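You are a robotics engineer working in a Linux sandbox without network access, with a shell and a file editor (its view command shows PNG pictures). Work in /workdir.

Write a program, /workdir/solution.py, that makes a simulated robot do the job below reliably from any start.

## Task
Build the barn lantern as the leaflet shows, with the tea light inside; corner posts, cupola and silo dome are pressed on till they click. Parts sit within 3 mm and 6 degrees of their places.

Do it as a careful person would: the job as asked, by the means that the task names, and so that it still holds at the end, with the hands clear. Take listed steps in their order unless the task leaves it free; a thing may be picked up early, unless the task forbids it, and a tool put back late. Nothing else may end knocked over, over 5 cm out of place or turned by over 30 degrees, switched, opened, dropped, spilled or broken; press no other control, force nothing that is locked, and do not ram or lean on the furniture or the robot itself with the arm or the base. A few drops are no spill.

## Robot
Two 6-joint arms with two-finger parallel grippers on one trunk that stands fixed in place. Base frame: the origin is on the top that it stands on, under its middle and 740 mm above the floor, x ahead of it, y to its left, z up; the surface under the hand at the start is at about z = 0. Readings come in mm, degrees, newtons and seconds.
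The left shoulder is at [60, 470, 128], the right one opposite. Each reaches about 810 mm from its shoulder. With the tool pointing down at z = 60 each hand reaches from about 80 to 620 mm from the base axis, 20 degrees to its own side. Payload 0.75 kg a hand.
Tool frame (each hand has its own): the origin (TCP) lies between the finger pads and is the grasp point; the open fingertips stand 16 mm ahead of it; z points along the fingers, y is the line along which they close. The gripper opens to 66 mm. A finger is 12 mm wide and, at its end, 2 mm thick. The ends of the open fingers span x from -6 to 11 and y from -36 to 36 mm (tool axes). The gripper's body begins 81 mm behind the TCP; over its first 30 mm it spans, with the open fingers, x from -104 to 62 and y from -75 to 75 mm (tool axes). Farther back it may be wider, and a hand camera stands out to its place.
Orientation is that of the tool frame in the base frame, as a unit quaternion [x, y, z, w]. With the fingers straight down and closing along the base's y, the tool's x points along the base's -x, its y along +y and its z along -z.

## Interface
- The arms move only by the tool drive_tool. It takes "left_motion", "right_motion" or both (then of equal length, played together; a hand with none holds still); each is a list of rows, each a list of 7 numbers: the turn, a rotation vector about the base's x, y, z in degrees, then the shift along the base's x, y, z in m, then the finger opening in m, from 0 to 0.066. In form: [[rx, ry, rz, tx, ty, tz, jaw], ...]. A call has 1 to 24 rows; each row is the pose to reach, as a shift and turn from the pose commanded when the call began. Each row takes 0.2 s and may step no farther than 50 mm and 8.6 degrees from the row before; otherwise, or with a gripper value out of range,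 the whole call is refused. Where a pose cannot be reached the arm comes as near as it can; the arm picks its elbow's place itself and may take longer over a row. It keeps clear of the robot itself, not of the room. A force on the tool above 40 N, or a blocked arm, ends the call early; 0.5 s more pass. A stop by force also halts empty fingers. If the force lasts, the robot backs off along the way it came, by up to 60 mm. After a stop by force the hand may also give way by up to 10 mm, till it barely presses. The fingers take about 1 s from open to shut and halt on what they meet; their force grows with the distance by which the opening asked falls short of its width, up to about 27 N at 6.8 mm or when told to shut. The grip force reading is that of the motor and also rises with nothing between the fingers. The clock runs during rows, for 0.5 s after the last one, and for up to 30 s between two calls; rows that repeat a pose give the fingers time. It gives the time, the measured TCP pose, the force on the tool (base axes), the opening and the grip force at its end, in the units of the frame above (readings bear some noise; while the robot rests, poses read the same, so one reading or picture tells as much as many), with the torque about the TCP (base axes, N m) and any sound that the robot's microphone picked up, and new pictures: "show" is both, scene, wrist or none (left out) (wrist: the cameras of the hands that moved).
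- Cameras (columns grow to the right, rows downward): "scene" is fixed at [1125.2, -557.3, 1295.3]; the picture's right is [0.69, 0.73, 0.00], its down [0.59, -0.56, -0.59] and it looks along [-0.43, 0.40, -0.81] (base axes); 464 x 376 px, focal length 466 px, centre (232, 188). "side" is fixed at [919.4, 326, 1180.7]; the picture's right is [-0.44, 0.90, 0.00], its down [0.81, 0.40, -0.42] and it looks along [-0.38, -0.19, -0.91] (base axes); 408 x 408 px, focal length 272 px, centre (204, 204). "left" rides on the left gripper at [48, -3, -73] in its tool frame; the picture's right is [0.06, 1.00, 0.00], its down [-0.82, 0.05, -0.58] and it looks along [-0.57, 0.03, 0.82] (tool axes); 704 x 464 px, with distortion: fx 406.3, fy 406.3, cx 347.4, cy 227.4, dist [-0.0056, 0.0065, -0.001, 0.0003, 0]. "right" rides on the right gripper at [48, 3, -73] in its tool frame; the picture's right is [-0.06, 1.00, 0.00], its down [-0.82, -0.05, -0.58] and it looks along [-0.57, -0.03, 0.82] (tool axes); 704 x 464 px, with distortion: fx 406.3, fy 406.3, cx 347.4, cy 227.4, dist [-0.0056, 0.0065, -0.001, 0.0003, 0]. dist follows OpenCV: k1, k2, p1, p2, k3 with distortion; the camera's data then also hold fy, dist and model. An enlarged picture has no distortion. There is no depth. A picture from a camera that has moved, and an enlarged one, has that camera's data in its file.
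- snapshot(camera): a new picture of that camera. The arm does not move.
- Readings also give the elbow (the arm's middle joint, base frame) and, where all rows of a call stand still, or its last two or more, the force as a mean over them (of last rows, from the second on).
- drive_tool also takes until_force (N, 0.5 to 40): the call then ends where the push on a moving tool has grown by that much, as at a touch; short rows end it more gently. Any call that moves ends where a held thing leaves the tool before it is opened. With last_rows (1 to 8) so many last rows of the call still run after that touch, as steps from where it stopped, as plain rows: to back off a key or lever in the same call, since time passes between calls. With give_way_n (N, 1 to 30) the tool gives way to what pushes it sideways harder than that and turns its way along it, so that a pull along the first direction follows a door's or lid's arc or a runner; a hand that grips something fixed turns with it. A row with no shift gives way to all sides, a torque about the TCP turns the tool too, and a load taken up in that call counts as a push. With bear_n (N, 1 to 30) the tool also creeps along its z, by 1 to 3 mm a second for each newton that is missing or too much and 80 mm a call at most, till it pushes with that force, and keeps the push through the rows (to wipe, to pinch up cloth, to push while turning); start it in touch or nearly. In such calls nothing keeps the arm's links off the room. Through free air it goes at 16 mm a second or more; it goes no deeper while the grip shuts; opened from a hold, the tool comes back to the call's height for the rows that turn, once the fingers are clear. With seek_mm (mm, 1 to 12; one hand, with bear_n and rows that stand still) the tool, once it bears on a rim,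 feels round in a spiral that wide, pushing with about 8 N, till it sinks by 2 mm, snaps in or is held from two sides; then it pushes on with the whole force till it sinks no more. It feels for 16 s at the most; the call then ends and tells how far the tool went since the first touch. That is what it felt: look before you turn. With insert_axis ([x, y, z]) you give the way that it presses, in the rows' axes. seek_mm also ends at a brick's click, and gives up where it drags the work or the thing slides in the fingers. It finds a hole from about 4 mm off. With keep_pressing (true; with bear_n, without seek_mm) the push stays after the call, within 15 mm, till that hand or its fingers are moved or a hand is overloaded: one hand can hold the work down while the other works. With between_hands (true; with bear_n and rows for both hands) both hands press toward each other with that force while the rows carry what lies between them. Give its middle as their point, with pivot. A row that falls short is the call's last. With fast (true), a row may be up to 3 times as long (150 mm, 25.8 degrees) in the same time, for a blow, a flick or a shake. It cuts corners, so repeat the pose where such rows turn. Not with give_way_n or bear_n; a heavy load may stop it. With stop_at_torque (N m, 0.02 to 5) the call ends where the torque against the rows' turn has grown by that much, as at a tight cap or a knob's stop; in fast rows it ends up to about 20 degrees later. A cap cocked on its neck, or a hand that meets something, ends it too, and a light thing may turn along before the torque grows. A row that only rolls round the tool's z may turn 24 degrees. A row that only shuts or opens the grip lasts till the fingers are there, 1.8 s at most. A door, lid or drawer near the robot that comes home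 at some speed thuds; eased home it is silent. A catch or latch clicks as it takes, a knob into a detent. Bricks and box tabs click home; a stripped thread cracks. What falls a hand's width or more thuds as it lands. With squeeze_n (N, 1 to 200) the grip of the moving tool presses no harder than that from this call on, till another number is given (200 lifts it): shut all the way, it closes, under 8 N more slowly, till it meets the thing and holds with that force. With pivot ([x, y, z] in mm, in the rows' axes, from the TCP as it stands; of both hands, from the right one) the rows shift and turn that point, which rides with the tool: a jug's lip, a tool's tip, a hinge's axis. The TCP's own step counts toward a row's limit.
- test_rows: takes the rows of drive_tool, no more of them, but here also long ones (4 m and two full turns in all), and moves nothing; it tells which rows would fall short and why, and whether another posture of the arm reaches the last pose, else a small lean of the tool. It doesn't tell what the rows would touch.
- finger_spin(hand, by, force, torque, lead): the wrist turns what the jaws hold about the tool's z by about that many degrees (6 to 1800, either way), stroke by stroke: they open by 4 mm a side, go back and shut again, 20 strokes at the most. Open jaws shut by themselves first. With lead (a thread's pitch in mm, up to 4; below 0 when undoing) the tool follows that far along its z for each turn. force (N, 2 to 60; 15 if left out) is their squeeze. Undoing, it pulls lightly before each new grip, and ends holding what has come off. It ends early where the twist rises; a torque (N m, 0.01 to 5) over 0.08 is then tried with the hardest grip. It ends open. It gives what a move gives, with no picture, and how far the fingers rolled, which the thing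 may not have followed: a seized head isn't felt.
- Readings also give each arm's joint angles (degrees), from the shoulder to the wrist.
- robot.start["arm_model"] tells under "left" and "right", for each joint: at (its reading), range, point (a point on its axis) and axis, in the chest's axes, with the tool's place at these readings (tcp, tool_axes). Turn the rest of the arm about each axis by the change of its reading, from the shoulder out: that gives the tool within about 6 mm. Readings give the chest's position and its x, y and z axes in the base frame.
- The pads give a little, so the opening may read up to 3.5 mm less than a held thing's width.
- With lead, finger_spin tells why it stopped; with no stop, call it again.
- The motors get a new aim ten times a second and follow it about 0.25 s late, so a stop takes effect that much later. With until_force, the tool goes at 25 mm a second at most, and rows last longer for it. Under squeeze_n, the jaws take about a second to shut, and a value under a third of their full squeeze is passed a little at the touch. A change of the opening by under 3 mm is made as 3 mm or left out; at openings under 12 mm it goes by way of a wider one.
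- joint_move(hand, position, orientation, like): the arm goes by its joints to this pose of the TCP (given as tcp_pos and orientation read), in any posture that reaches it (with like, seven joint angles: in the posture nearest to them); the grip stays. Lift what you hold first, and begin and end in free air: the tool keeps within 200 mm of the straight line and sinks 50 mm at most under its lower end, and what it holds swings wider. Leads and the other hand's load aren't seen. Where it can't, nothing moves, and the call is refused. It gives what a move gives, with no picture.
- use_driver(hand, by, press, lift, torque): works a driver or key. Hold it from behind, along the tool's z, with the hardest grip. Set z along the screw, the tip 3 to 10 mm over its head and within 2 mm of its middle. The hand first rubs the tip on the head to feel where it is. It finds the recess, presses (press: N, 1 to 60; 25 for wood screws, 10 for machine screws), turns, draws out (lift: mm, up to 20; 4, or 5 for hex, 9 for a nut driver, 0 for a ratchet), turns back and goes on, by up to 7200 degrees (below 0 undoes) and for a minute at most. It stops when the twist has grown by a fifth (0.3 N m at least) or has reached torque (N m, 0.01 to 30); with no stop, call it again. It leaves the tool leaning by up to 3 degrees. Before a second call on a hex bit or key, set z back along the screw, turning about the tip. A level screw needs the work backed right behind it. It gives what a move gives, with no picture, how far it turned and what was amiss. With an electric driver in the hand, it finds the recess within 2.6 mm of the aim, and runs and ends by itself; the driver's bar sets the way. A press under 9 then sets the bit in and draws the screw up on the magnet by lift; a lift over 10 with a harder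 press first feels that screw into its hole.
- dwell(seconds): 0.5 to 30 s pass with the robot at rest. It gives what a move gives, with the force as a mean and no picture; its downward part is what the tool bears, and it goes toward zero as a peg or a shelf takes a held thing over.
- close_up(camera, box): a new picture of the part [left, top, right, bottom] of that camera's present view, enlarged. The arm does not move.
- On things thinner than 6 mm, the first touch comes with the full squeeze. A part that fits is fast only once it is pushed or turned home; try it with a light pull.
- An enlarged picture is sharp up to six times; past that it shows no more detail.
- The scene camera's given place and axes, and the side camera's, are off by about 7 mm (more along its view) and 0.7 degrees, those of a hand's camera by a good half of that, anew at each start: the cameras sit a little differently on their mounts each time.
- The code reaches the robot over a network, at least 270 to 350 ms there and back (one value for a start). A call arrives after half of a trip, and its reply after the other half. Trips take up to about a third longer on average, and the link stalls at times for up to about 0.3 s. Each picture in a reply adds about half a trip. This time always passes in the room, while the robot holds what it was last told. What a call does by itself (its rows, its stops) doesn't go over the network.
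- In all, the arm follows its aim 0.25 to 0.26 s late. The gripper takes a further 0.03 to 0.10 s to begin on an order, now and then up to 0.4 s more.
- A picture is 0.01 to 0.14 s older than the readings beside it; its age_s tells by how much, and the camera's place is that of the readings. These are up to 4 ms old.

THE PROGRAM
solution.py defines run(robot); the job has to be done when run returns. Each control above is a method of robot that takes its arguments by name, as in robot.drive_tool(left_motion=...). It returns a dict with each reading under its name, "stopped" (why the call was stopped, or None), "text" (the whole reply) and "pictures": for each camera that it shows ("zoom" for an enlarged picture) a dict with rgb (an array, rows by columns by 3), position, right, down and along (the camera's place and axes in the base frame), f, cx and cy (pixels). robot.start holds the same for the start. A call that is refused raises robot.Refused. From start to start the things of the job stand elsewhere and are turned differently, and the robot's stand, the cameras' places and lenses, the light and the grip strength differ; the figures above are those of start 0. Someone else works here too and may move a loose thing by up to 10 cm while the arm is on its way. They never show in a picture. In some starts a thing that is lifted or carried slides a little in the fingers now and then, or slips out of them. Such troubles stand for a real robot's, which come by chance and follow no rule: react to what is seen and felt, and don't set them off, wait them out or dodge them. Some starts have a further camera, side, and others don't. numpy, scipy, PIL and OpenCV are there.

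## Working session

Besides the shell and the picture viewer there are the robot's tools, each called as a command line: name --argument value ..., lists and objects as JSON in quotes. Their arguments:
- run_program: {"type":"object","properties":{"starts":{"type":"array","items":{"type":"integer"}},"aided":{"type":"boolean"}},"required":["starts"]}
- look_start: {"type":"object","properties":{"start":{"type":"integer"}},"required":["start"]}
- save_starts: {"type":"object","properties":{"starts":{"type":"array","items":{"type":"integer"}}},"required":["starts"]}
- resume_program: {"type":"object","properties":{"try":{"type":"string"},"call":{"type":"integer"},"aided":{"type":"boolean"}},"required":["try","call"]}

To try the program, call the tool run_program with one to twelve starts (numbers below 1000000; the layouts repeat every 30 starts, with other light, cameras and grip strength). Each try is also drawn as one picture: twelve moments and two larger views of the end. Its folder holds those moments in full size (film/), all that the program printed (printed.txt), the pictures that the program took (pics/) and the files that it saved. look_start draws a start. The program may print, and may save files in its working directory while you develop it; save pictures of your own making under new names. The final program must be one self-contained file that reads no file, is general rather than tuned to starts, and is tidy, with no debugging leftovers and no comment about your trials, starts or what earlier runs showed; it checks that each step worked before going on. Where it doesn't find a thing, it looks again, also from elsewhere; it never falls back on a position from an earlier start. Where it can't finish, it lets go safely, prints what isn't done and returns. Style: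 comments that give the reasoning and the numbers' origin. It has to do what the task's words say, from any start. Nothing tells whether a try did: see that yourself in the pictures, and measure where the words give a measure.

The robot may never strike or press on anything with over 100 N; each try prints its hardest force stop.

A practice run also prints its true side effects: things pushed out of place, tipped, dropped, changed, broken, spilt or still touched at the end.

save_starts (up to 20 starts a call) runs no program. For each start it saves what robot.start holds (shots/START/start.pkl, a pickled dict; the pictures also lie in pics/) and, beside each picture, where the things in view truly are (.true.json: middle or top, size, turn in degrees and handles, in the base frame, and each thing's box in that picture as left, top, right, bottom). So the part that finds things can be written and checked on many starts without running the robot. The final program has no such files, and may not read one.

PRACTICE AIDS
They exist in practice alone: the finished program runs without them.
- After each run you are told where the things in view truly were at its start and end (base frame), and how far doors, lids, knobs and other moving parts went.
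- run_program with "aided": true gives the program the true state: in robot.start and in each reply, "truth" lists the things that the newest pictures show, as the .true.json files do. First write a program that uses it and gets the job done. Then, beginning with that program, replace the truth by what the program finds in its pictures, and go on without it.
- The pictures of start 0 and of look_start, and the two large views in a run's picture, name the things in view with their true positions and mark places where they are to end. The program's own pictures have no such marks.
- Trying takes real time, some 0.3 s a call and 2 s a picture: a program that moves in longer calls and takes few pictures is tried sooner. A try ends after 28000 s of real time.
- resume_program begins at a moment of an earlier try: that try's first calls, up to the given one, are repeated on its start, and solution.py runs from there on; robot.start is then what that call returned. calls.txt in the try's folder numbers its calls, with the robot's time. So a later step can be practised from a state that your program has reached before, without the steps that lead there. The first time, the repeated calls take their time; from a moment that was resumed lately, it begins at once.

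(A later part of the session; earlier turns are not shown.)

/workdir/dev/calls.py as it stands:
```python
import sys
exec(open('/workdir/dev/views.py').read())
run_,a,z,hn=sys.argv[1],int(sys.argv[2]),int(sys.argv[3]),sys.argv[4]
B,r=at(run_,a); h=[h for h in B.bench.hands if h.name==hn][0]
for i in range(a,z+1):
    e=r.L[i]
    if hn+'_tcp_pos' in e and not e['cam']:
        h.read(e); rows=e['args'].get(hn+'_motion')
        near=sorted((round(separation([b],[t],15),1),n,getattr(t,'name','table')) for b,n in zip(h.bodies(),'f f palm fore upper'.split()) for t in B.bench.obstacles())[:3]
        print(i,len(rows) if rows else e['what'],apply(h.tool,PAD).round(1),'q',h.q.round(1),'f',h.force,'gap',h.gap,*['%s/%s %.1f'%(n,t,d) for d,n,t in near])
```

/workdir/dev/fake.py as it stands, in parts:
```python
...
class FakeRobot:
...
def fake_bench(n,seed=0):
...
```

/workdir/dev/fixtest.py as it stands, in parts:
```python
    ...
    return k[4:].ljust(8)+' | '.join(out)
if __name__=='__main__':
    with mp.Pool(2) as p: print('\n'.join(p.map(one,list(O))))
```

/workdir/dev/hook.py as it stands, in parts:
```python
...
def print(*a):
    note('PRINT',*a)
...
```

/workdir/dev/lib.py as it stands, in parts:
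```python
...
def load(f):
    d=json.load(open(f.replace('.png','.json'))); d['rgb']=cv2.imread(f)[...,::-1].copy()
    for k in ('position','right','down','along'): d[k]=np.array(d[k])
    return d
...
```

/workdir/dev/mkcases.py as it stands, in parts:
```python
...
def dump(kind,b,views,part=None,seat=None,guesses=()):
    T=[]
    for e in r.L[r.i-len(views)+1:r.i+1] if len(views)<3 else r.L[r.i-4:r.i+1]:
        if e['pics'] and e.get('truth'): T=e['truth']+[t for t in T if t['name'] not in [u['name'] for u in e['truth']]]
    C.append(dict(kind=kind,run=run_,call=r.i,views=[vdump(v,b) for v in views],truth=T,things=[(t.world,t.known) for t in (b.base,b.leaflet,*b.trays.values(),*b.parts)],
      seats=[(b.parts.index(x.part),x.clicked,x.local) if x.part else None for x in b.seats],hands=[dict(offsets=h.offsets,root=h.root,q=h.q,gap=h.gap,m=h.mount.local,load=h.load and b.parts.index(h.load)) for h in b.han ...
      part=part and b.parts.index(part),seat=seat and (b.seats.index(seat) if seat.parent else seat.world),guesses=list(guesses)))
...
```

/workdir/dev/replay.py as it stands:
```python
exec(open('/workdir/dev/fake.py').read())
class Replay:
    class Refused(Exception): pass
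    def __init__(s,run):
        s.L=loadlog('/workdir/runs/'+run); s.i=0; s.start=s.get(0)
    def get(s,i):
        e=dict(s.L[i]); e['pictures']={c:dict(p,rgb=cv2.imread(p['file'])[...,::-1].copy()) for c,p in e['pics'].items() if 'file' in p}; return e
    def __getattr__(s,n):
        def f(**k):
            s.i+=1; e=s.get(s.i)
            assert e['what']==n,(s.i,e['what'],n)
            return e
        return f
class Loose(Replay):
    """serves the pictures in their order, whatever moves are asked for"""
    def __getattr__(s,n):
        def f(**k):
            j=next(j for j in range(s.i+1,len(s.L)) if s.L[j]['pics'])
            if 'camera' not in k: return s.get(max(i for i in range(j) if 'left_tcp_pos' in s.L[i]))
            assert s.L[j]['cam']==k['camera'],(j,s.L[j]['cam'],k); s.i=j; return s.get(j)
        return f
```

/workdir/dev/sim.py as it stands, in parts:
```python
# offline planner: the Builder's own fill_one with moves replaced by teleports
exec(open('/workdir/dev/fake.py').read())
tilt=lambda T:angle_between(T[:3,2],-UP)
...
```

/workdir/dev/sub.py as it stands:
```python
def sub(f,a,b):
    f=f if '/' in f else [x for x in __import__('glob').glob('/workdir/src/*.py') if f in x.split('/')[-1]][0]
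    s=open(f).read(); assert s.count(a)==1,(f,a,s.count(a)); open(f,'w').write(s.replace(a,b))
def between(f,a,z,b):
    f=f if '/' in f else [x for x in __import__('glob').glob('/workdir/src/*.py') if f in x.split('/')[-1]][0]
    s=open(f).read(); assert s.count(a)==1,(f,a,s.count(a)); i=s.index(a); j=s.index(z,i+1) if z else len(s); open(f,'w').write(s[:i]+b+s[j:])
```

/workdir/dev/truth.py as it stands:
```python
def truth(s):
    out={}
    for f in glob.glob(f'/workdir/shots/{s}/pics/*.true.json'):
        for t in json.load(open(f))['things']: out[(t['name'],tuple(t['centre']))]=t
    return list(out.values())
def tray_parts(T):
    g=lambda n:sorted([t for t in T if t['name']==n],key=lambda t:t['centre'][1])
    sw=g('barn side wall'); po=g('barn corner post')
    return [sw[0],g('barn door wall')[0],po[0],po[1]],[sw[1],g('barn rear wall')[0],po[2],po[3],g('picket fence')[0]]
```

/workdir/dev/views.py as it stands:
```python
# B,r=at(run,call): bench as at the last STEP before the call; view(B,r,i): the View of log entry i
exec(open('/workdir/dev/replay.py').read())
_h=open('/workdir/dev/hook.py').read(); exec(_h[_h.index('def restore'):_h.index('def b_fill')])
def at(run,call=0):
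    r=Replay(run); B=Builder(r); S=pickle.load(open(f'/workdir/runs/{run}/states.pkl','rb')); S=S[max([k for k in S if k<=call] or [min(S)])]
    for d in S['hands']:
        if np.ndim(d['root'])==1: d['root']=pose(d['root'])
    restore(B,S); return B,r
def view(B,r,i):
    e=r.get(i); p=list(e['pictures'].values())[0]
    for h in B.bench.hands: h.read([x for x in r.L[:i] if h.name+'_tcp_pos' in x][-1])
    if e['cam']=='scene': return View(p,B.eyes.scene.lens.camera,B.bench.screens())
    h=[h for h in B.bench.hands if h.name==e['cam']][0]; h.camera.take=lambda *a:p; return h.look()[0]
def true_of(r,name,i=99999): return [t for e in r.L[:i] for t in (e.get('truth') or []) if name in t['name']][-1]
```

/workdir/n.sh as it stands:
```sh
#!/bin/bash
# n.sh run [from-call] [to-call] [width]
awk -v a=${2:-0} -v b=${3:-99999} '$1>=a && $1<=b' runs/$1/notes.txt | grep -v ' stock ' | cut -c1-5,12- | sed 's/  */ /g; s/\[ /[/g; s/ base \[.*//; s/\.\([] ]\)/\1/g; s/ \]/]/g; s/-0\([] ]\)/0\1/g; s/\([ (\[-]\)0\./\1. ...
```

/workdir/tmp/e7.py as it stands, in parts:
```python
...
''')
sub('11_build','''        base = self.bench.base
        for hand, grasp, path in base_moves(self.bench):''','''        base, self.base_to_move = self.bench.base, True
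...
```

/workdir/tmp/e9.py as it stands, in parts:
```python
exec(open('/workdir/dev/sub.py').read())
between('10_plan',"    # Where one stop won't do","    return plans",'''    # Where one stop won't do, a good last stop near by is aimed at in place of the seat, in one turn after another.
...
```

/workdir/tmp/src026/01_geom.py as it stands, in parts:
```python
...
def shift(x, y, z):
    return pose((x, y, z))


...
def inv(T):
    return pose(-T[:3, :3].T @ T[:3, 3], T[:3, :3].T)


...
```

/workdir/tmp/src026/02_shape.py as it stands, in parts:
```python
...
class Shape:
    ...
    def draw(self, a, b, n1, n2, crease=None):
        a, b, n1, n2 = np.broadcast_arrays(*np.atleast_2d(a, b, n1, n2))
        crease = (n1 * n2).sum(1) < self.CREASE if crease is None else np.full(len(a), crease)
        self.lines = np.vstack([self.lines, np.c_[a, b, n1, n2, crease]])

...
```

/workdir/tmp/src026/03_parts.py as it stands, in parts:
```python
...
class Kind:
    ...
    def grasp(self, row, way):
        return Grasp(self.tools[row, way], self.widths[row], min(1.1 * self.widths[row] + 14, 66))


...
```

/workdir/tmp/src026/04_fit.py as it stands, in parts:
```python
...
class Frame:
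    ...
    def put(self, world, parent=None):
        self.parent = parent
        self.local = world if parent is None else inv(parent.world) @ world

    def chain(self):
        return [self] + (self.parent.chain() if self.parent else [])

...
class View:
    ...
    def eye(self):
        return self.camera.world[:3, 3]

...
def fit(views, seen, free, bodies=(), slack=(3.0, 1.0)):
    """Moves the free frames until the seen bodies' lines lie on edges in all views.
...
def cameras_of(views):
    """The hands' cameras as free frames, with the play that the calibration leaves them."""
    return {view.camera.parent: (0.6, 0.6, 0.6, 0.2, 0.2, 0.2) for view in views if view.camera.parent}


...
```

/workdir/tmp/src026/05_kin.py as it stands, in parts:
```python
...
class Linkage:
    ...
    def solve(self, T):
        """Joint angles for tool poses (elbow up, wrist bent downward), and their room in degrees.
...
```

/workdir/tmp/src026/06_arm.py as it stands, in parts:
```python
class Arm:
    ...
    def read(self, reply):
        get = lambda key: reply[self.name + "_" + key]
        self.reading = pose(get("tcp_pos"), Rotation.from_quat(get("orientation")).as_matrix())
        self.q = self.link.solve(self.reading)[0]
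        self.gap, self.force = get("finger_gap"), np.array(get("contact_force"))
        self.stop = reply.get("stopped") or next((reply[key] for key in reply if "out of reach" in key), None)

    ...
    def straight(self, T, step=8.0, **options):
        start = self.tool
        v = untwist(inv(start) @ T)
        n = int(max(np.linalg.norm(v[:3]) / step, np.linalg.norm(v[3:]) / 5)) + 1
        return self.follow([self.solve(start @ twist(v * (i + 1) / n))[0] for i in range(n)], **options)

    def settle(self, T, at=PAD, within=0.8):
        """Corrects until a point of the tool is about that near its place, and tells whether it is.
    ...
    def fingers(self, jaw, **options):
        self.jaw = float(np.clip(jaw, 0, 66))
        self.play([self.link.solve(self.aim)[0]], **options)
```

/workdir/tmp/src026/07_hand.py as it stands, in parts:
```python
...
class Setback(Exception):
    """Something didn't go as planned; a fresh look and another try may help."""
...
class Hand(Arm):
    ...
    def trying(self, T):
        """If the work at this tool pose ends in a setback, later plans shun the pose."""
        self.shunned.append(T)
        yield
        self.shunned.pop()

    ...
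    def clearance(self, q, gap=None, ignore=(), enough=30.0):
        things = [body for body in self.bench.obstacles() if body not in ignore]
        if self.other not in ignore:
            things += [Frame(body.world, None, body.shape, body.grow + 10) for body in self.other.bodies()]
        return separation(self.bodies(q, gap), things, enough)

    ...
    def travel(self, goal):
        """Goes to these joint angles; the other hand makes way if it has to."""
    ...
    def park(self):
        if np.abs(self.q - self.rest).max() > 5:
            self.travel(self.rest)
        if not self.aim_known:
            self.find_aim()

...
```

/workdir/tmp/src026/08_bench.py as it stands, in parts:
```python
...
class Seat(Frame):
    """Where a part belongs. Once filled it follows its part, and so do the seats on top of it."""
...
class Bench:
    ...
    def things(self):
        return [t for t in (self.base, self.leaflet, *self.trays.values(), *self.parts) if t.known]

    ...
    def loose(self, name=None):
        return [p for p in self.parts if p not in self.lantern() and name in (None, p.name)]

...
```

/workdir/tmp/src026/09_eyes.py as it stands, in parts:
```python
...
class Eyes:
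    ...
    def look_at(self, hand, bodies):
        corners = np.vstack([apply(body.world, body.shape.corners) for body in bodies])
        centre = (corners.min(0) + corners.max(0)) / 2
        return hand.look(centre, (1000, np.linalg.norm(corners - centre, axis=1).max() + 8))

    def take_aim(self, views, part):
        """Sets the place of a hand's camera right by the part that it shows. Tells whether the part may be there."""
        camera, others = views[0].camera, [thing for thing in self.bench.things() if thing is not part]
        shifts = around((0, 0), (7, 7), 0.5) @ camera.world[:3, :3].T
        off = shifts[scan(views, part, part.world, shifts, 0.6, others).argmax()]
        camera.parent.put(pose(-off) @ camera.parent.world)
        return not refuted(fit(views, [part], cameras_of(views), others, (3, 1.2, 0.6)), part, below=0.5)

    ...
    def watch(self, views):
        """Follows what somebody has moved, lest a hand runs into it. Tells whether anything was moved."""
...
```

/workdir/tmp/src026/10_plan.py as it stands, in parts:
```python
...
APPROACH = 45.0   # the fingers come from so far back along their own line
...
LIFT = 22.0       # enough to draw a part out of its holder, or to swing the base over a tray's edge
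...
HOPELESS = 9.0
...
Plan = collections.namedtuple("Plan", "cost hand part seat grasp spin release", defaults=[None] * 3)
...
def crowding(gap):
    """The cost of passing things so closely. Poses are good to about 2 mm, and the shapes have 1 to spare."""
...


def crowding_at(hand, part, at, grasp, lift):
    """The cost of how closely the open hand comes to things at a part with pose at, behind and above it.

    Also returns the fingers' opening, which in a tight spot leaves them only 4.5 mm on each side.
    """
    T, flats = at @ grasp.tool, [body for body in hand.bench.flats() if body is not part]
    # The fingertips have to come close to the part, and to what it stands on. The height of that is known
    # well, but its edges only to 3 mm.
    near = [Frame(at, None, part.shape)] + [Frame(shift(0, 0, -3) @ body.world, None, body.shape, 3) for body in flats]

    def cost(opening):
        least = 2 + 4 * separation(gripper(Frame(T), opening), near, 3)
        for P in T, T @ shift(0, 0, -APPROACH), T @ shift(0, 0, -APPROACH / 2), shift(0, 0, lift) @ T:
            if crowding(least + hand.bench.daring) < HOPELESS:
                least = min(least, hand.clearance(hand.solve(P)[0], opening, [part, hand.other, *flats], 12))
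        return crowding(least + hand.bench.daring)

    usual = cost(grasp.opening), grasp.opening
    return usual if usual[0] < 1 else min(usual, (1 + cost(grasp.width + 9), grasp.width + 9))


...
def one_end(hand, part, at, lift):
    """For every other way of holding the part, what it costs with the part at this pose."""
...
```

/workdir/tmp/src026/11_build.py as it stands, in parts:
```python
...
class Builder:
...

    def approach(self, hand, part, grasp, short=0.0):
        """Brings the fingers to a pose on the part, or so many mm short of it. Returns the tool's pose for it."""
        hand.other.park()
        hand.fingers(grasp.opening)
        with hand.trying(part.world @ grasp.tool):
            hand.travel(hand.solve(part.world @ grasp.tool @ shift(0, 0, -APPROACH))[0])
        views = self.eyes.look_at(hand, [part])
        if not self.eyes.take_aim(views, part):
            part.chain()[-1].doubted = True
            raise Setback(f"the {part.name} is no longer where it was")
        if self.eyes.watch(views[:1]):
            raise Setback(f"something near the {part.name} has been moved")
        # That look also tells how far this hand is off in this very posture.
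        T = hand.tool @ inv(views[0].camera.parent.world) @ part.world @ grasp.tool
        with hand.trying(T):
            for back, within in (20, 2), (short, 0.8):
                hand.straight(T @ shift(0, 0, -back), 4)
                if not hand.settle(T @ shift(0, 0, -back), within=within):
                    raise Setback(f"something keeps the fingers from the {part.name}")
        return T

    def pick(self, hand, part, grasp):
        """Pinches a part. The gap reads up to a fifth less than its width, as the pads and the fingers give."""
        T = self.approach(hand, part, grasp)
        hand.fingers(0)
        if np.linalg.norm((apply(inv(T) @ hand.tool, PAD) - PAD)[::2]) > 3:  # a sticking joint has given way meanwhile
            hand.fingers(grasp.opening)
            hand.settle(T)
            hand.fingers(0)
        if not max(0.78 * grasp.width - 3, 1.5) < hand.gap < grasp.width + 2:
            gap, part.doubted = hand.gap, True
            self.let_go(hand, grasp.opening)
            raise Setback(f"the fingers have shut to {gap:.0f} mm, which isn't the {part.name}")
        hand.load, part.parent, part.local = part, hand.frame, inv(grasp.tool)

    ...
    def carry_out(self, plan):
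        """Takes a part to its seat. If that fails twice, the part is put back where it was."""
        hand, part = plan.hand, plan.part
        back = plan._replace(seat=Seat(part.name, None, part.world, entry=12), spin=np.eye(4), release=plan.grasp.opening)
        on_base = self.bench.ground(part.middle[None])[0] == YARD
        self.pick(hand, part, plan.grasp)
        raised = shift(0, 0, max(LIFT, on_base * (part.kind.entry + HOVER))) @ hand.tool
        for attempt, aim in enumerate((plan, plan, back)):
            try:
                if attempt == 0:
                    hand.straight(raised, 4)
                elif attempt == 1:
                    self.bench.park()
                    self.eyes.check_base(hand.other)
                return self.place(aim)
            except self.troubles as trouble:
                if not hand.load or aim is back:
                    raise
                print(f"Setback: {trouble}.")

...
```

```bash
cd /workdir && export OMP_NUM_THREADS=1; ./n.sh 026_start38 100 200 170; echo; ./n.sh 026_start48 100 160 170; python3 dev/calls.py 026_start48 118 128 left; echo; ./n.sh 026_start49 100 215 170
```

```text
 105 base at [436 151 7] -2 chg [.5 0 0 0 0 .1] err [.3 .7 .1] tilt 0/0
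 112 picked base gap 14.10 off [1 -.7 1.8]
 125 base at [375 102 7] 87 chg [.2 0 2 -.1 .2 -.5] err [.4 .6 .1] tilt 0/0
 134 gauge tea light ag .90 v4 t2 chg [.5 0 -.6 .2 1.1 -4.9] err [1 1 -.2] tilt 0/0
 134 CARRY tea light right cost 7.15 slant 25 from [572 -37 27] to [374 74 25] 
 149 picked tea light gap 35.00 off [1.2 -3.6 -1.9]
 162 gauge tea light ag .93 v6 t2 chg [-5.8 .1 .3 -1.4 -1.2 2.7] err [.8 .8 0] tilt 1/0 seat [-5.4 -1.1 19.2 -.2 1.2 0]
 167 gauge tea light ag .92 v4 t2 chg [.2 -.1 -.1 -1.1 0 1.3] err [.1 .8 -.1] tilt 1/1 seat [0 -.2 13.1 -.7 -.2 0]
 172 sink (-.0 .3 10.3) (.4 -.1 8.5) (-1.4 -.3 4.1) (.3 -.6 2.0) f0
 177 sink (.3 -.6 2.0) (.5 -1.1 -.4 p1) (-.9 .3 -.4 p1) (-.9 .4 -.4 p3) (-.7 .5 -.4 p5) (-.5 .6 -.4 p7) f8
 181 gauge tea light ag .95 v4 t2 chg [.2 -.2 -.5 .4 -1.5 -.2] err [.6 1.5 .6] tilt 1/0 seat [.8 .2 -.1 .1 1.4 0]
 188 gauge tea light ag .94 v4 t2 chg [.3 0 -.6 .6 -.6 -.3] err [.7 1.4 .4] tilt 1/0 seat [.8 .1 -.4 -.4 .7 0]
 188 DONE tea light [.8 .1 -.4 -.4 .7 0]
 188 STEP post 4
 189 TRAY [-6.6 -1.5 0 0 0 .4] err now - ag .87
 199 gauge post ag .96 v4 t2 chg [.7 -1.4 -.3 -.1 .1 .1] err [-.4 .5 -.8] tilt 0/0
 199 CARRY post right cost .37 slant 15 from [603 -167 44] to [418 29 42] 

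 103 base at [482 112 7] -72 chg [.1 .4 0 0 0 0] err [3.2 -5 .1] tilt 0/0
 128 PRINT Setback: the fingers have shut to 0 mm, which isn't the base.
 129 STEP tea light 1
 137 base at [531 103 7] -71 chg [23.1 43.4 0 0 0 .6] err [3.6 -5.5 .1] tilt 0/0
 146 base at [531 103 7] -71 chg [.2 -.1 0 0 0 0] err [3.6 -5.7 .1] tilt 0/0
 155 picked base gap 47.60 off [1.9 -.2 -.8]
118 1 [515.1 153.3  17.1] q [-35.   47.5  53.4   1.3  80.7  34.8] f [-0.5  2.1 20.5] gap 66.0 f/base -0.6 f/base 9.1 f/table 13.5
119 1 [514.7 153.5  17.1] q [-35.   47.5  53.4   1.3  80.8  34.8] f [10.2 -7.5 -0.8] gap 66.0 f/base -0.6 f/base 8.7 f/table 13.6
120 1 [514.9 154.   17.2] q [-35.   47.4  53.6   1.4  80.6  34.9] f [ 9.5 -6.4 -1.6] gap 0.0 f/base -0.5 f/base -0.5 f/table 13.7
121 1 [515.2 155.2  17.3] q [-34.9  47.4  53.7   1.5  80.7  34.8] f [-4.4  3.1  0.2] gap 66.0 f/base -0.5 f/base 9.8 f/table 13.6
122 1 [519.  151.6  17.2] q [-34.9  47.7  52.9   1.3  80.   34.8] f [-13.   12.3  15. ] gap 66.0 f/base -0.9 f/base 12.2 f/table 13.3
123 1 [518.8 151.6  17.1] q [-34.8  47.8  52.8   1.   80.2  34.9] f [ 6.8 -3.1 18.1] gap 65.8 f/base -0.8 f/base 12.0 f/table 13.3
124 1 [519.6 150.8  19.6] q [-34.8  47.7  52.5   1.   80.4  34.9] f [ 0.3 -1.  -2. ] gap 66.0 f/base 1.5 f/base 12.6 f/cupola 15.0
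125 1 [520.4 150.3  19.7] q [-34.8  47.9  52.2   1.   80.4  34.9] f [ 2.6 -2.  -1.5] gap 0.0 f/base 1.9 f/base 1.9 f/cupola 15.0
126 1 [522.1 149.1  17.2] q [-34.8  48.1  52.2   1.   79.7  34.9] f [-7.1  5.  14.4] gap 0.0 f/base -0.6 f/base -0.6 f/table 13.6
127 1 [536.4 159.   18.5] q [-33.4  48.4  51.5   1.6  78.7  34.9] f [ 4.8  1.2 11.8] gap 64.9 f/base -0.5 f/table 13.6 f/base 15.0
128 11 [534.8 159.9  59.9] q [-33.5  46.6  46.8   1.7  85.4  34.9] f [ 1.  -0.1 -5.1] gap 66.0 f/base 15.0 f/base 15.0 f/cupola 15.0

 101 gauge dome ag .89 v4 t7 chg [.1 .3 1.4 -.8 3.9 1.3] err [4.3 -.3 .4] tilt 0/0
 109 gauge cupola ag .91 v4 t2 chg [-1.1 .2 .9 -2.3 4.4 -1.6] err [4 -.4 1] tilt 77/77
 109 STEP tea light 1
 118 base at [565 87 7] -13 chg [0 .1 0 0 0 -.1] err [4.6 -.7 .2] tilt 0/0
 125 picked base gap 48.10 off [-1.2 .3 -.6]
 138 base at [428 59 7] 2 chg [.3 0 .2 .1 .1 -.5] err [4.8 -.3 .1] tilt 0/0
 145 gauge tea light ag .92 v4 t2 chg [-.2 -.3 .4 -.3 .6 2.1] err [5.2 -.6 .8] tilt 0/0
 145 PRINT Setback: no hand can take the tea light to its seat.
 146 STEP tea light 1
 154 gauge tea light ag .93 v4 t2 chg [-.4 .3 .1 .2 0 -3.4] err [4.8 -.4 .9] tilt 0/0
 154 PRINT Setback: no hand can take the tea light to its seat.
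 155 STEP tea light 1
 163 gauge tea light ag .92 v4 t2 chg [.2 -.8 0 -.1 0 -.7] err [5.1 -1.2 .9] tilt 0/0
 163 PRINT Setback: no hand can take the tea light to its seat.
 164 STEP tea light 1
 172 gauge tea light ag .92 v4 t2 chg [.1 0 0 0 0 3.4] err [5.2 -1.1 .8] tilt 0/0
 172 CARRY tea light right cost 6.88 slant 35 from [634 -150 28] to [400 58 25] 
 181 picked tea light gap 7.10 off [.5 .8 -.2]
 196 gauge tea light ag .89 v6 t2 chg [-.1 0 1 -.6 -.4 .9] err [4.8 -.6 .5] tilt 1/0 seat [.9 0 19.7 -.4 .4 0]
 201 gauge tea light ag .88 v4 t2 chg [-.2 -.1 0 -.5 0 .6] err [4.9 -1.2 .1] tilt 0/1 seat [0 .6 12.3 .1 .2 0]
 206 sink (-.3 .1 9.8) (-.1 .1 8.6) (-.5 -1.0 4.8) (.4 .3 3.7) f3
 211 sink (.4 .3 3.7) (-.8 -.8 .2 p1) (-.4 1.2 -.4 p1) (-.5 1.2 -.4 p3) (-.3 1.3 -.5 p5) (-.3 1.2 -.5 p7) f9
 215 gauge tea light ag .89 v4 t2 chg [.1 -.1 -.2 -.2 -.7 0] err [5 -1.3 .4] tilt 1/0 seat [0 .7 -.4 -.7 0 0]
```

```bash
cd /workdir && export OMP_NUM_THREADS=1; python3 dev/calls.py 026_start38 135 150 right; cat > tmp/m3.py <<'E'
exec(open('/workdir/dev/views.py').read())
B,r=at('026_start48',110); b=B.bench
print([(i,r.L[i]['what'],r.L[i]['cam']) for i in range(100,118)])
ids=[i for i in range(104,118) if r.L[i]['cam']]
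V=[view(B,r,i) for i in ids]
print([true_of(r,'base',i+1)['centre'] for i in [103]+ids])
print(B.eyes.take_aim(V,b.base))
rep=fit(V,[b.base],cameras_of(V),b.things(),(3,1.2,.6)); print(list(rep.values()))
cv2.imwrite('tmp/v.png',np.hstack([draw(v,[b.base],b.things()) for v in V]))
E
python3 tmp/m3.py
```

```text
135 1 [528.8  49.4  45.6] q [ 55.2  57.3  39.7 -32.4  53.6 143.3] f [ 0.1 -0.2  3. ] gap 55.9 f/base 15.0 f/base 15.0 f/cupola 15.0
136 24 [532.6  -7.6 139.7] q [ 50.8  45.1  42.5 -23.3  62.8  22.6] f [-7.7 -9.4 -1.6] gap 55.9 f/base 15.0 f/base 15.0 f/cupola 15.0
137 24 [553.6 -41.9 112.9] q [  44.8   50.4   34.   -12.    73.6 -142.3] f [-15.4 -15.   -3.4] gap 55.9 f/base 15.0 f/base 15.0 f/cupola 15.0
138 6 [553.2 -43.   65.5] q [  44.5   50.    43.6  -12.2   64.8 -147.2] f [2.5 2.6 4.2] gap 55.9 f/side wall 1.9 f/side wall 7.8 f/base 15.0
141 7 [563.9 -39.7  41.6] q [  44.    54.5   39.6  -11.8   64.3 -148. ] f [-17.  -14.5  -0.7] gap 55.9 f/side wall 1.1 f/side wall 2.8 palm/roof 9.4
142 5 [574.6 -36.8  27.3] q [  43.6   58.1   35.5  -12.1   64.2 -147.9] f [3.1 1.8 2.3] gap 55.9 f/side wall 1.2 palm/roof 2.2 f/side wall 3.3
143 1 [575.2 -36.6  25.4] q [  43.5   58.    36.2  -12.1   63.3 -148. ] f [18.  16.9 -1.8] gap 55.9 palm/roof 0.2 f/side wall 1.9 f/side wall 3.2
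144 1 [572.8 -38.7  25.3] q [  43.6   57.8   36.3  -12.3   64.2 -148. ] f [ 5.6  3.2 -3.1] gap 55.9 f/side wall -0.4 palm/roof 1.6 f/side wall 2.4
145 1 [573.1 -38.2  25.2] q [  43.6   57.5   37.   -12.2   63.4 -147.8] f [12.5 10.6  2.8] gap 56.2 f/side wall -0.1 palm/roof 0.8 f/side wall 2.8
146 1 [573.2 -37.4  22.3] q [  43.6   57.8   37.1  -12.1   63.  -147.9] f [ 0.2 -1.3 -0.8] gap 55.9 palm/roof -1.0 f/side wall 0.0 f/side wall 2.8
147 1 [571.9 -38.9  23.2] q [  43.6   57.5   37.2  -12.1   63.5 -147.8] f [-14.1 -15.8  -1.4] gap 55.9 f/side wall -1.1 palm/roof 0.1 f/side wall 2.1
148 1 [571.9 -37.6  23.8] q [  43.7   57.9   36.5  -12.    63.9 -147.9] f [-16.  -16.4  -0.8] gap 56.2 f/side wall -1.0 palm/roof 0.6 f/side wall 3.5
149 1 [571.1 -33.5  26. ] q [  43.9   57.8   36.5  -12.    63.4 -148. ] f [-7.6 -9.4  2. ] gap 35.0 f/tea light -5.1 f/side wall -3.0 f/side wall -2.1
150 6 [571.1 -33.2  45.8] q [  43.9   57.9   32.2  -11.4   67.7 -148.9] f [-7.8 -7.6 -3.7] gap 35.0 f/side wall 0.7 f/side wall 5.6 f/tea light 9.5
[(100, 'snapshot', 'left'), (101, 'drive_tool', None), (102, 'snapshot', 'left'), (103, 'snapshot', 'left'), (104, 'drive_tool', None), (105, 'drive_tool', None), (106, 'snapshot', 'left'), (107, 'snapshot', 'left'), (108, 'drive_tool', None), (109, 'drive_tool', None), (110, 'drive_tool', None), (111, 'drive_tool', None), (112, 'drive_tool', None), (113, 'drive_tool', None), (114, 'drive_tool', None), (115, 'drive_tool', None), (116, 'drive_tool', None), (117, 'drive_tool', None)]
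[[479.0, 117.0, 7.0], [479.0, 117.0, 7.0], [479.0, 117.0, 7.0]]
True
[(298, 1.0), (298, 1.0)]
```

View /workdir/tmp/v.png

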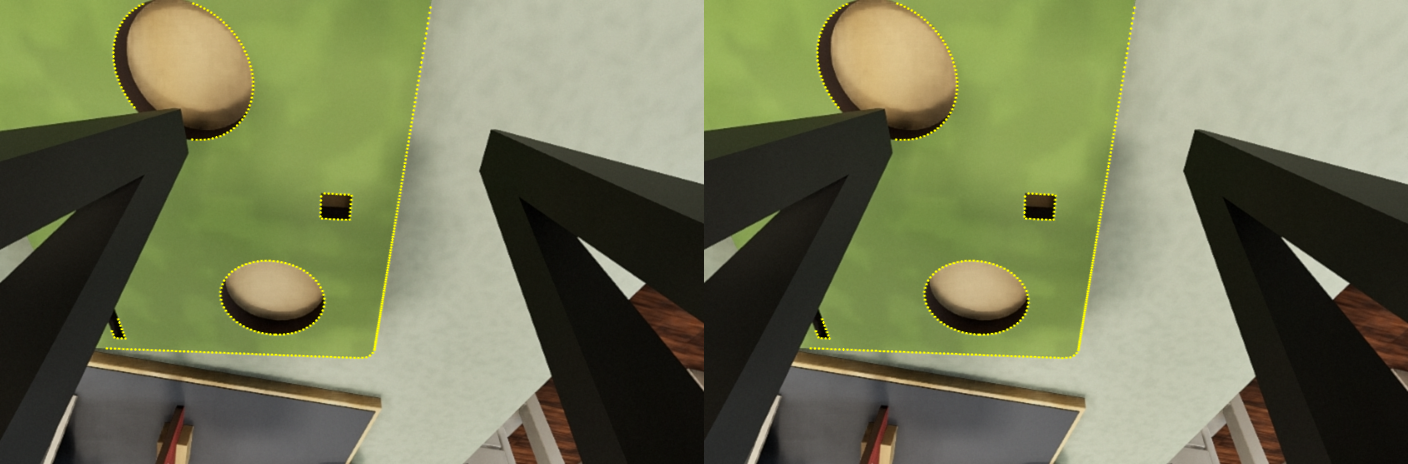

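```bash
cd /workdir && export OMP_NUM_THREADS=1; python3 dev/calls.py 026_start48 105 118 left | cut -c1-130
```

```text
105 18 [516.3 152.1  55. ] q [-35.   46.5  47.9   1.3  87.1  34.9] f [14.4 -8.8  1.1] gap 66.0 f/base 15.0 f/base 15.0 f/cupola 15
108 6 [515.3 152.7  32. ] q [-35.   46.8  51.8   1.2  82.9  34.8] f [ 1.6 -0.7  3.4] gap 66.0 f/base 14.3 f/base 14.3 f/cupola 15.
109 5 [515.1 153.3  17.1] q [-35.   47.5  53.4   1.3  80.7  34.8] f [ 6.  -2.3  9.1] gap 66.0 f/base -0.6 f/base 9.1 f/table 13.5
110 1 [515.1 153.3  17.1] q [-35.   47.5  53.4   1.3  80.7  34.8] f [-2.4  3.   9.1] gap 66.0 f/base -0.6 f/base 9.1 f/table 13.5
111 1 [515.1 153.3  17.1] q [-35.   47.5  53.4   1.3  80.7  34.8] f [-1.3  1.9 10.6] gap 66.0 f/base -0.6 f/base 9.1 f/table 13.5
112 1 [515.1 153.3  17.2] q [-35.   47.5  53.4   1.3  80.7  34.8] f [-9.6  7.  10.9] gap 66.0 f/base -0.5 f/base 9.1 f/table 13.6
113 1 [515.1 153.3  17.2] q [-35.   47.5  53.4   1.3  80.7  34.8] f [-7.6  7.2 11.8] gap 66.0 f/base -0.5 f/base 9.1 f/table 13.6
114 1 [515.1 153.3  17.2] q [-35.   47.5  53.4   1.3  80.7  34.8] f [-7.3  7.2 12.9] gap 66.0 f/base -0.5 f/base 9.1 f/table 13.6
115 1 [515.1 153.3  17.2] q [-35.   47.5  53.4   1.3  80.7  34.8] f [-4.2  3.1 14.6] gap 66.0 f/base -0.5 f/base 9.1 f/table 13.6
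116 1 [515.1 153.3  17.2] q [-35.   47.5  53.4   1.3  80.7  34.8] f [-3.3  2.7 16.6] gap 66.0 f/base -0.5 f/base 9.1 f/table 13.6
117 1 [515.1 153.3  17.2] q [-35.   47.5  53.4   1.3  80.7  34.8] f [-2.5  3.9 17.8] gap 66.0 f/base -0.5 f/base 9.1 f/table 13.6
118 1 [515.1 153.3  17.1] q [-35.   47.5  53.4   1.3  80.7  34.8] f [-0.5  2.1 20.5] gap 66.0 f/base -0.6 f/base 9.1 f/table 13.5
```

```bash
cd /workdir && export OMP_NUM_THREADS=1; python3 - <<'E'
exec(open('dev/sub.py').read())
between('11_build','    def approach(self','    def pick(self','''    def aim_at(self, hand, part):
        """Makes sure that a part is still there. Returns its pose for this hand, off as that is in this posture."""
        views = self.eyes.look_at(hand, [part])
        if not self.eyes.take_aim(views, part):
            part.chain()[-1].doubted = True
            raise Setback(f"the {part.name} is no longer where it was")
        if self.eyes.watch(views[:1]):
            raise Setback(f"something near the {part.name} has been moved")
        return hand.tool @ inv(views[0].camera.parent.world) @ part.world

    def approach(self, hand, part, grasp, short=0.0):
        """Brings the fingers to a pose on the part, or so many mm short of it. Returns the tool's pose for it."""
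        hand.other.park()
        hand.fingers(grasp.opening)
        with hand.trying(part.world @ grasp.tool):
            hand.travel(hand.solve(part.world @ grasp.tool @ shift(0, 0, -APPROACH))[0])
        for back, within in (20, 2), (short, 0.8):
            T = self.aim_at(hand, part) @ grasp.tool
            with hand.trying(T):
                hand.straight(T @ shift(0, 0, -back), 4)
                if not hand.settle(T @ shift(0, 0, -back), within=within):
                    raise Setback(f"something keeps the fingers from the {part.name}")
        return T

''')
sub('11_build','''        back = plan._replace(seat=Seat(part.name, None, part.world, entry=12), spin=np.eye(4), release=plan.grasp.opening)
''','''        back = Plan(0, hand, part, Seat(part.name, None, part.world, entry=12), grasp, np.eye(4), grasp.opening)
''')
sub('11_build','''        hand, part = plan.hand, plan.part
        back''','''        hand, part, grasp = plan.hand, plan.part, plan.grasp
        back''')
sub('11_build','''        self.pick(hand, part, plan.grasp)
''','''        self.pick(hand, part, grasp)
''')
sub('10_plan','''        for P in T, T @ shift(0, 0, -APPROACH), T @ shift(0, 0, -APPROACH / 2), shift(0, 0, lift) @ T:
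            if crowding(least + hand.bench.daring) < HOPELESS:
                least = min(least, hand.clearance(hand.solve(P)[0], opening, [part, hand.other, *flats], 12))
''','''        coming = [(T @ shift(0, 0, -back), opening) for back in (0, APPROACH, APPROACH / 2)]
        for P, gap in *coming, (T, grasp.width), (shift(0, 0, lift) @ T, grasp.width):
            if crowding(least + hand.bench.daring) < HOPELESS:
                least = min(least, hand.clearance(hand.solve(P)[0], gap, [part, hand.other, *flats], 12))
''')
sub('10_plan','''how closely the open hand comes''','''how closely the hand comes''')
E
cat > dev/squeeze.py <<'E'
# how much daring the tea light / dome needs at random layouts
import os; os.environ['MIX']='1'
exec(open('/workdir/dev/fake.py').read())
import multiprocessing as mp
name=sys.argv[1]
def bench_of(n):
    f=f'/workdir/tmp/mixb_{n}.pkl'
    if not os.path.exists(f):
        b=fake_bench(n%100,n//100); pickle.dump([t.world for t in (b.base,b.leaflet,*b.trays.values(),*b.parts)],open(f,'wb'))
    b=Bench(FakeRobot(n%100))
    for h in b.hands: h.q=h.rest.copy(); h.frame.local=h.tool
    for t,T in zip((b.base,b.leaflet,*b.trays.values(),*b.parts),pickle.load(open(f,'rb'))): t.put(T); t.known=True
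    return b
def one(n):
    b=bench_of(n); part=b.loose(name)[0]
    for d in (0,1.5,3,4.5,6,7.5,9,12):
        b.daring=d; c=min(one_end(h,part,part.world,LIFT).min() for h in b.hands)
        if c<8: break
    return n,d,round(c,1)
if __name__=='__main__':
    N=list(map(int,sys.argv[2:])) or [100*s+i for s in range(1,11) for i in range(20)]
    with mp.Pool(2) as p: R=p.map(one,N,1)
    print('cost>3',sum(r[2]>3 or r[1]>0 for r in R),'of',len(R)); print(*[r for r in R if r[1] or r[2]>5])
E
time python3 dev/squeeze.py 'tea light'
```

```text
cost>3 18 of 200
(113, 4.5, np.float64(5.4)) (215, 0, np.float64(5.8)) (315, 1.5, np.float64(7.4)) (519, 1.5, np.float64(7.5)) (708, 0, np.float64(6.7)) (713, 0, np.float64(7.3)) (715, 0, np.float64(6.0)) (813, 1.5, np.float64(5.5)) (816, 0, np.float64(6.6)) (913, 6, np.float64(4.4))
real	2m57.253s
user	5m49.550s
sys	0m0.664s
```

```bash
cd /workdir && export OMP_NUM_THREADS=1; ./n.sh 026_start66 900 1130 150 | grep -v " sink"; echo; ./n.sh 026_start70 60 160 130; ./n.sh 026_start70 1010 1140 130| grep -v " sink"
```

```text
 902 gauge vane ag .85 v6 t7 chg [-.2 .7 -2 .2 -.1 .2] err [-4.2 .1 -.1] tilt 98/98 seat [-1.4 23 -3.8 .2 0 .1]
 907 gauge vane ag .86 v4 t2 chg [0 -.1 .6 .1 .7 -.1] err [-4.6 -.1 -.2] tilt 97/98 seat [-.8 11 -.6 -.7 .1 0]
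 919 gauge vane ag .85 v4 t7 chg [-.1 0 .6 .2 .8 .1] err [-4.6 .1 -.5] tilt 97/98 seat [-1.4 -1.3 1.5 -1 0 .3]
 931 gauge vane ag .84 v4 t7 chg [.4 .4 .6 .6 1.5 0] err [-3.7 .6 .4] tilt 99/99
 931 CARRY vane left cost 5.96 slant 70 from [231 224 4] to [340 -71 173] 
 936 PRINT Setback: the vane is no longer where it was.
 938 STEP vane 1
 940 SEEK vane
 951 locate vane .91 [275 137 4] err [-3.5 .7 -.4] tilt 98/99
 958 gauge vane ag .86 v4 t2 chg [-.6 -.5 .4 .5 -.2 -.1] err [-4.1 .3 0] tilt 99/99
 965 gauge vane ag .85 v4 t2 chg [-.1 -.1 0 .1 .1 0] err [-4.2 .2 0] tilt 99/99
 965 PRINT Setback: no hand can take the vane to its seat.
 966 STEP vane 1
 975 gauge vane ag .86 v4 t2 chg [.1 .1 0 -.1 -.1 0] err [-4.1 .3 0] tilt 99/99
 975 PRINT Setback: no hand can take the vane to its seat.
 977 STEP vane 1
 986 gauge vane ag .87 v4 t2 chg [-.1 .1 .1 0 0 0] err [-4.1 .4 .1] tilt 99/99
 986 CARRY vane left cost 8.96 slant 60 from [275 136 4] to [340 -71 173] 
 995 picked vane gap 9.00 off [-.5 .4 -.7]
1009 gauge vane ag .91 v6 t2 chg [.7 -.1 .2 -2.6 1 1.4] err [-3.4 .6 -.1] tilt 1/1 seat [.2 -2.2 25.7 -1.2 -.1 -2.7]
1014 gauge vane ag .90 v4 t2 chg [.1 0 .1 0 0 .1] err [-3.6 .2 .1] tilt 0/0 seat [-.5 -1.2 14 -.1 -.1 -.4]
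1029 gauge vane ag .91 v4 t2 chg [.1 .1 .1 -.1 0 .1] err [-3.6 .3 0] tilt 0/0 seat [-.9 -.3 .8 .8 0 -.1]
1032 STEP vane 1
1041 gauge vane ag .87 v4 t2 chg [-.1 .6 -.2 .7 -.4 -1.1] err [-3.7 .7 .2] tilt 1/0
1041 CARRY vane right cost .38 slant 0 from [340 -71 173] to [341 -72 172] 
1048 picked vane gap 2.90 off [-.2 -.2 -.2]
1062 gauge vane ag .85 v6 t7 chg [-.6 -.3 -.1 -.2 -.4 .4] err [-4.5 -.5 .2] tilt 1/1 seat [-.6 -.9 25.2 1.2 -.7 -.3]
1067 gauge vane ag .83 v4 t7 chg [-.1 .1 0 .1 .1 .1] err [-4.4 .5 .6] tilt 0/0 seat [-1.2 -.4 16.4 .1 -.2 .1]
1083 gauge vane ag .85 v4 t2 chg [0 .1 -.1 -.3 .2 -.2] err [-4.2 0 .8] tilt 0/1 seat [-.4 .3 0 0 -.1 0]
1090 gauge vane ag .87 v4 t7 chg [-.2 -.5 -.5 -.6 .7 .2] err [-4.6 -.2 0] tilt 0/0 seat [-.3 .3 -.2 .4 -.4 .2]
1090 DONE vane [-.3 .3 -.2 .4 -.4 .2]
1090 STEP silo 1
1101 gauge silo ag .97 v4 t2 chg [.5 .4 -.4 -.1 .4 1.2] err [-3.7 1.3 -.5] tilt 0/0
1101 CARRY silo left cost 4.18 slant 50 from [444 223 57] to [555 -75 50] DETOUR
1110 picked silo gap 40.70 off [-.3 .2 .6]
1125 gauge silo ag .97 v6 t2 chg [.3 -.1 -.6 1.4 0 1.5] err [-3.1 1.3 -.2] tilt 1/1 seat [-.8 -2.1 18.2 -.6 .2 0]
1130 gauge silo ag .97 v4 t2 chg [-.1 0 0 .2 -.2 .2] err [-3.6 1.4 0] tilt 0/0 seat [.9 -.4 9.4 -.1 -.1 0]

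 70 CAL None [.7 .4 1.1 .9 .4 .6 .9 1 .2 .4 .8 .7 .9 .7 .3 .8 1.3 .9]
 103 locate roof .88 [427 -180 42] err [-.7 2.1 -.5] tilt 0/0
 103 locate silo .91 [506 396 57] err [-3.6 1.2 -.7] tilt 1/0
 103 locate vane .76 [362 -139 16] err [52.1 -448.1 1] tilt 1/0
 103 locate tea light .91 [438 -315 26] err [.1 2.5 -.5] tilt 0/0
 103 locate dome .84 [670 173 18] err [-2.1 1.9 -1.8] tilt 4/0
 103 locate cupola .90 [366 334 14] err [-3.1 .9 -.2] tilt 76/77
 110 gauge vane FAILED ag .67 v4 t7 chg [0 0 0 0 0 0] err [52.1 -448.1 1] tilt 1/0
 110 locate vane .00 [362 -139 16] err [52.1 -448.1 1] tilt 1/0
 110 SEEK vane
 122 locate vane .00 [362 -139 16] err [52.1 -448.1 1] tilt 1/0
 148 locate vane .79 [493 -304 20] err [182.7 -613.4 5.1] tilt 3/0
 155 gauge vane FAILED ag .53 v4 t7 chg [0 0 0 0 0 0] err [182.7 -613.4 5.1] tilt 3/0
 155 locate vane .87 [481 -308 23] err [171.3 -617.1 7.8] tilt 3/0
 155 gauge vane ag .92 v4 t2 chg [0 -.3 .2 0 0 0] err [171.3 -617.4 8] tilt 3/0
1010 DONE cupola clicked
1010 STEP vane 1
1020 gauge vane FAILED ag .48 v4 t7 chg [0 0 0 0 0 0] err [171.3 -617.4 8] tilt 3/0
1020 locate vane .00 [481 -308 23] err [171.3 -617.4 8] tilt 3/0
1020 PRINT Setback: the vane is no longer where it was.
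1022 STEP vane 1
1024 SEEK vane
1034 locate vane .73 [464 -360 9] err [154.5 -669.3 -5.6] tilt 10/0
1040 gauge vane FAILED ag .41 v4 t7 chg [0 0 0 0 0 0] err [154.5 -669.3 -5.6] tilt 10/0
1040 locate vane .00 [464 -360 9] err [154.5 -669.3 -5.6] tilt 10/0
1040 locate vane .00 [464 -360 9] err [154.5 -669.3 -5.6] tilt 10/0
1068 locate vane .70 [484 -305 21] err [173.6 -614.4 5.6] tilt 4/0
1075 gauge vane FAILED ag .41 v4 t7 chg [0 0 0 0 0 0] err [173.6 -614.4 5.6] tilt 4/0
1075 locate vane .00 [484 -305 21] err [173.6 -614.4 5.6] tilt 4/0
1075 locate vane .72 [537 -178 19] err [227.4 -487.3 4] tilt 8/0
1082 gauge vane FAILED ag .29 v4 t7 chg [0 0 0 0 0 0] err [227.4 -487.3 4] tilt 8/0
1082 locate vane .00 [537 -178 19] err [227.4 -487.3 4] tilt 8/0
1082 locate vane .00 [537 -178 19] err [227.4 -487.3 4] tilt 8/0
1111 locate vane .89 [307 310 16] err [-2.9 1.1 .5] tilt 1/0
1118 gauge vane ag .89 v4 t2 chg [.2 0 0 -.8 -.2 -.1] err [-2.7 1.1 .6] tilt 0/0
1125 gauge vane ag .89 v4 t2 chg [-.1 -.2 -.1 0 0 0] err [-2.9 .9 .5] tilt 0/0
1125 CARRY vane left cost 2.11 slant 10 from [307 310 16] to [355 300 15] DETOUR
1134 picked vane gap 41.10 off [.6 .3 .2]
```

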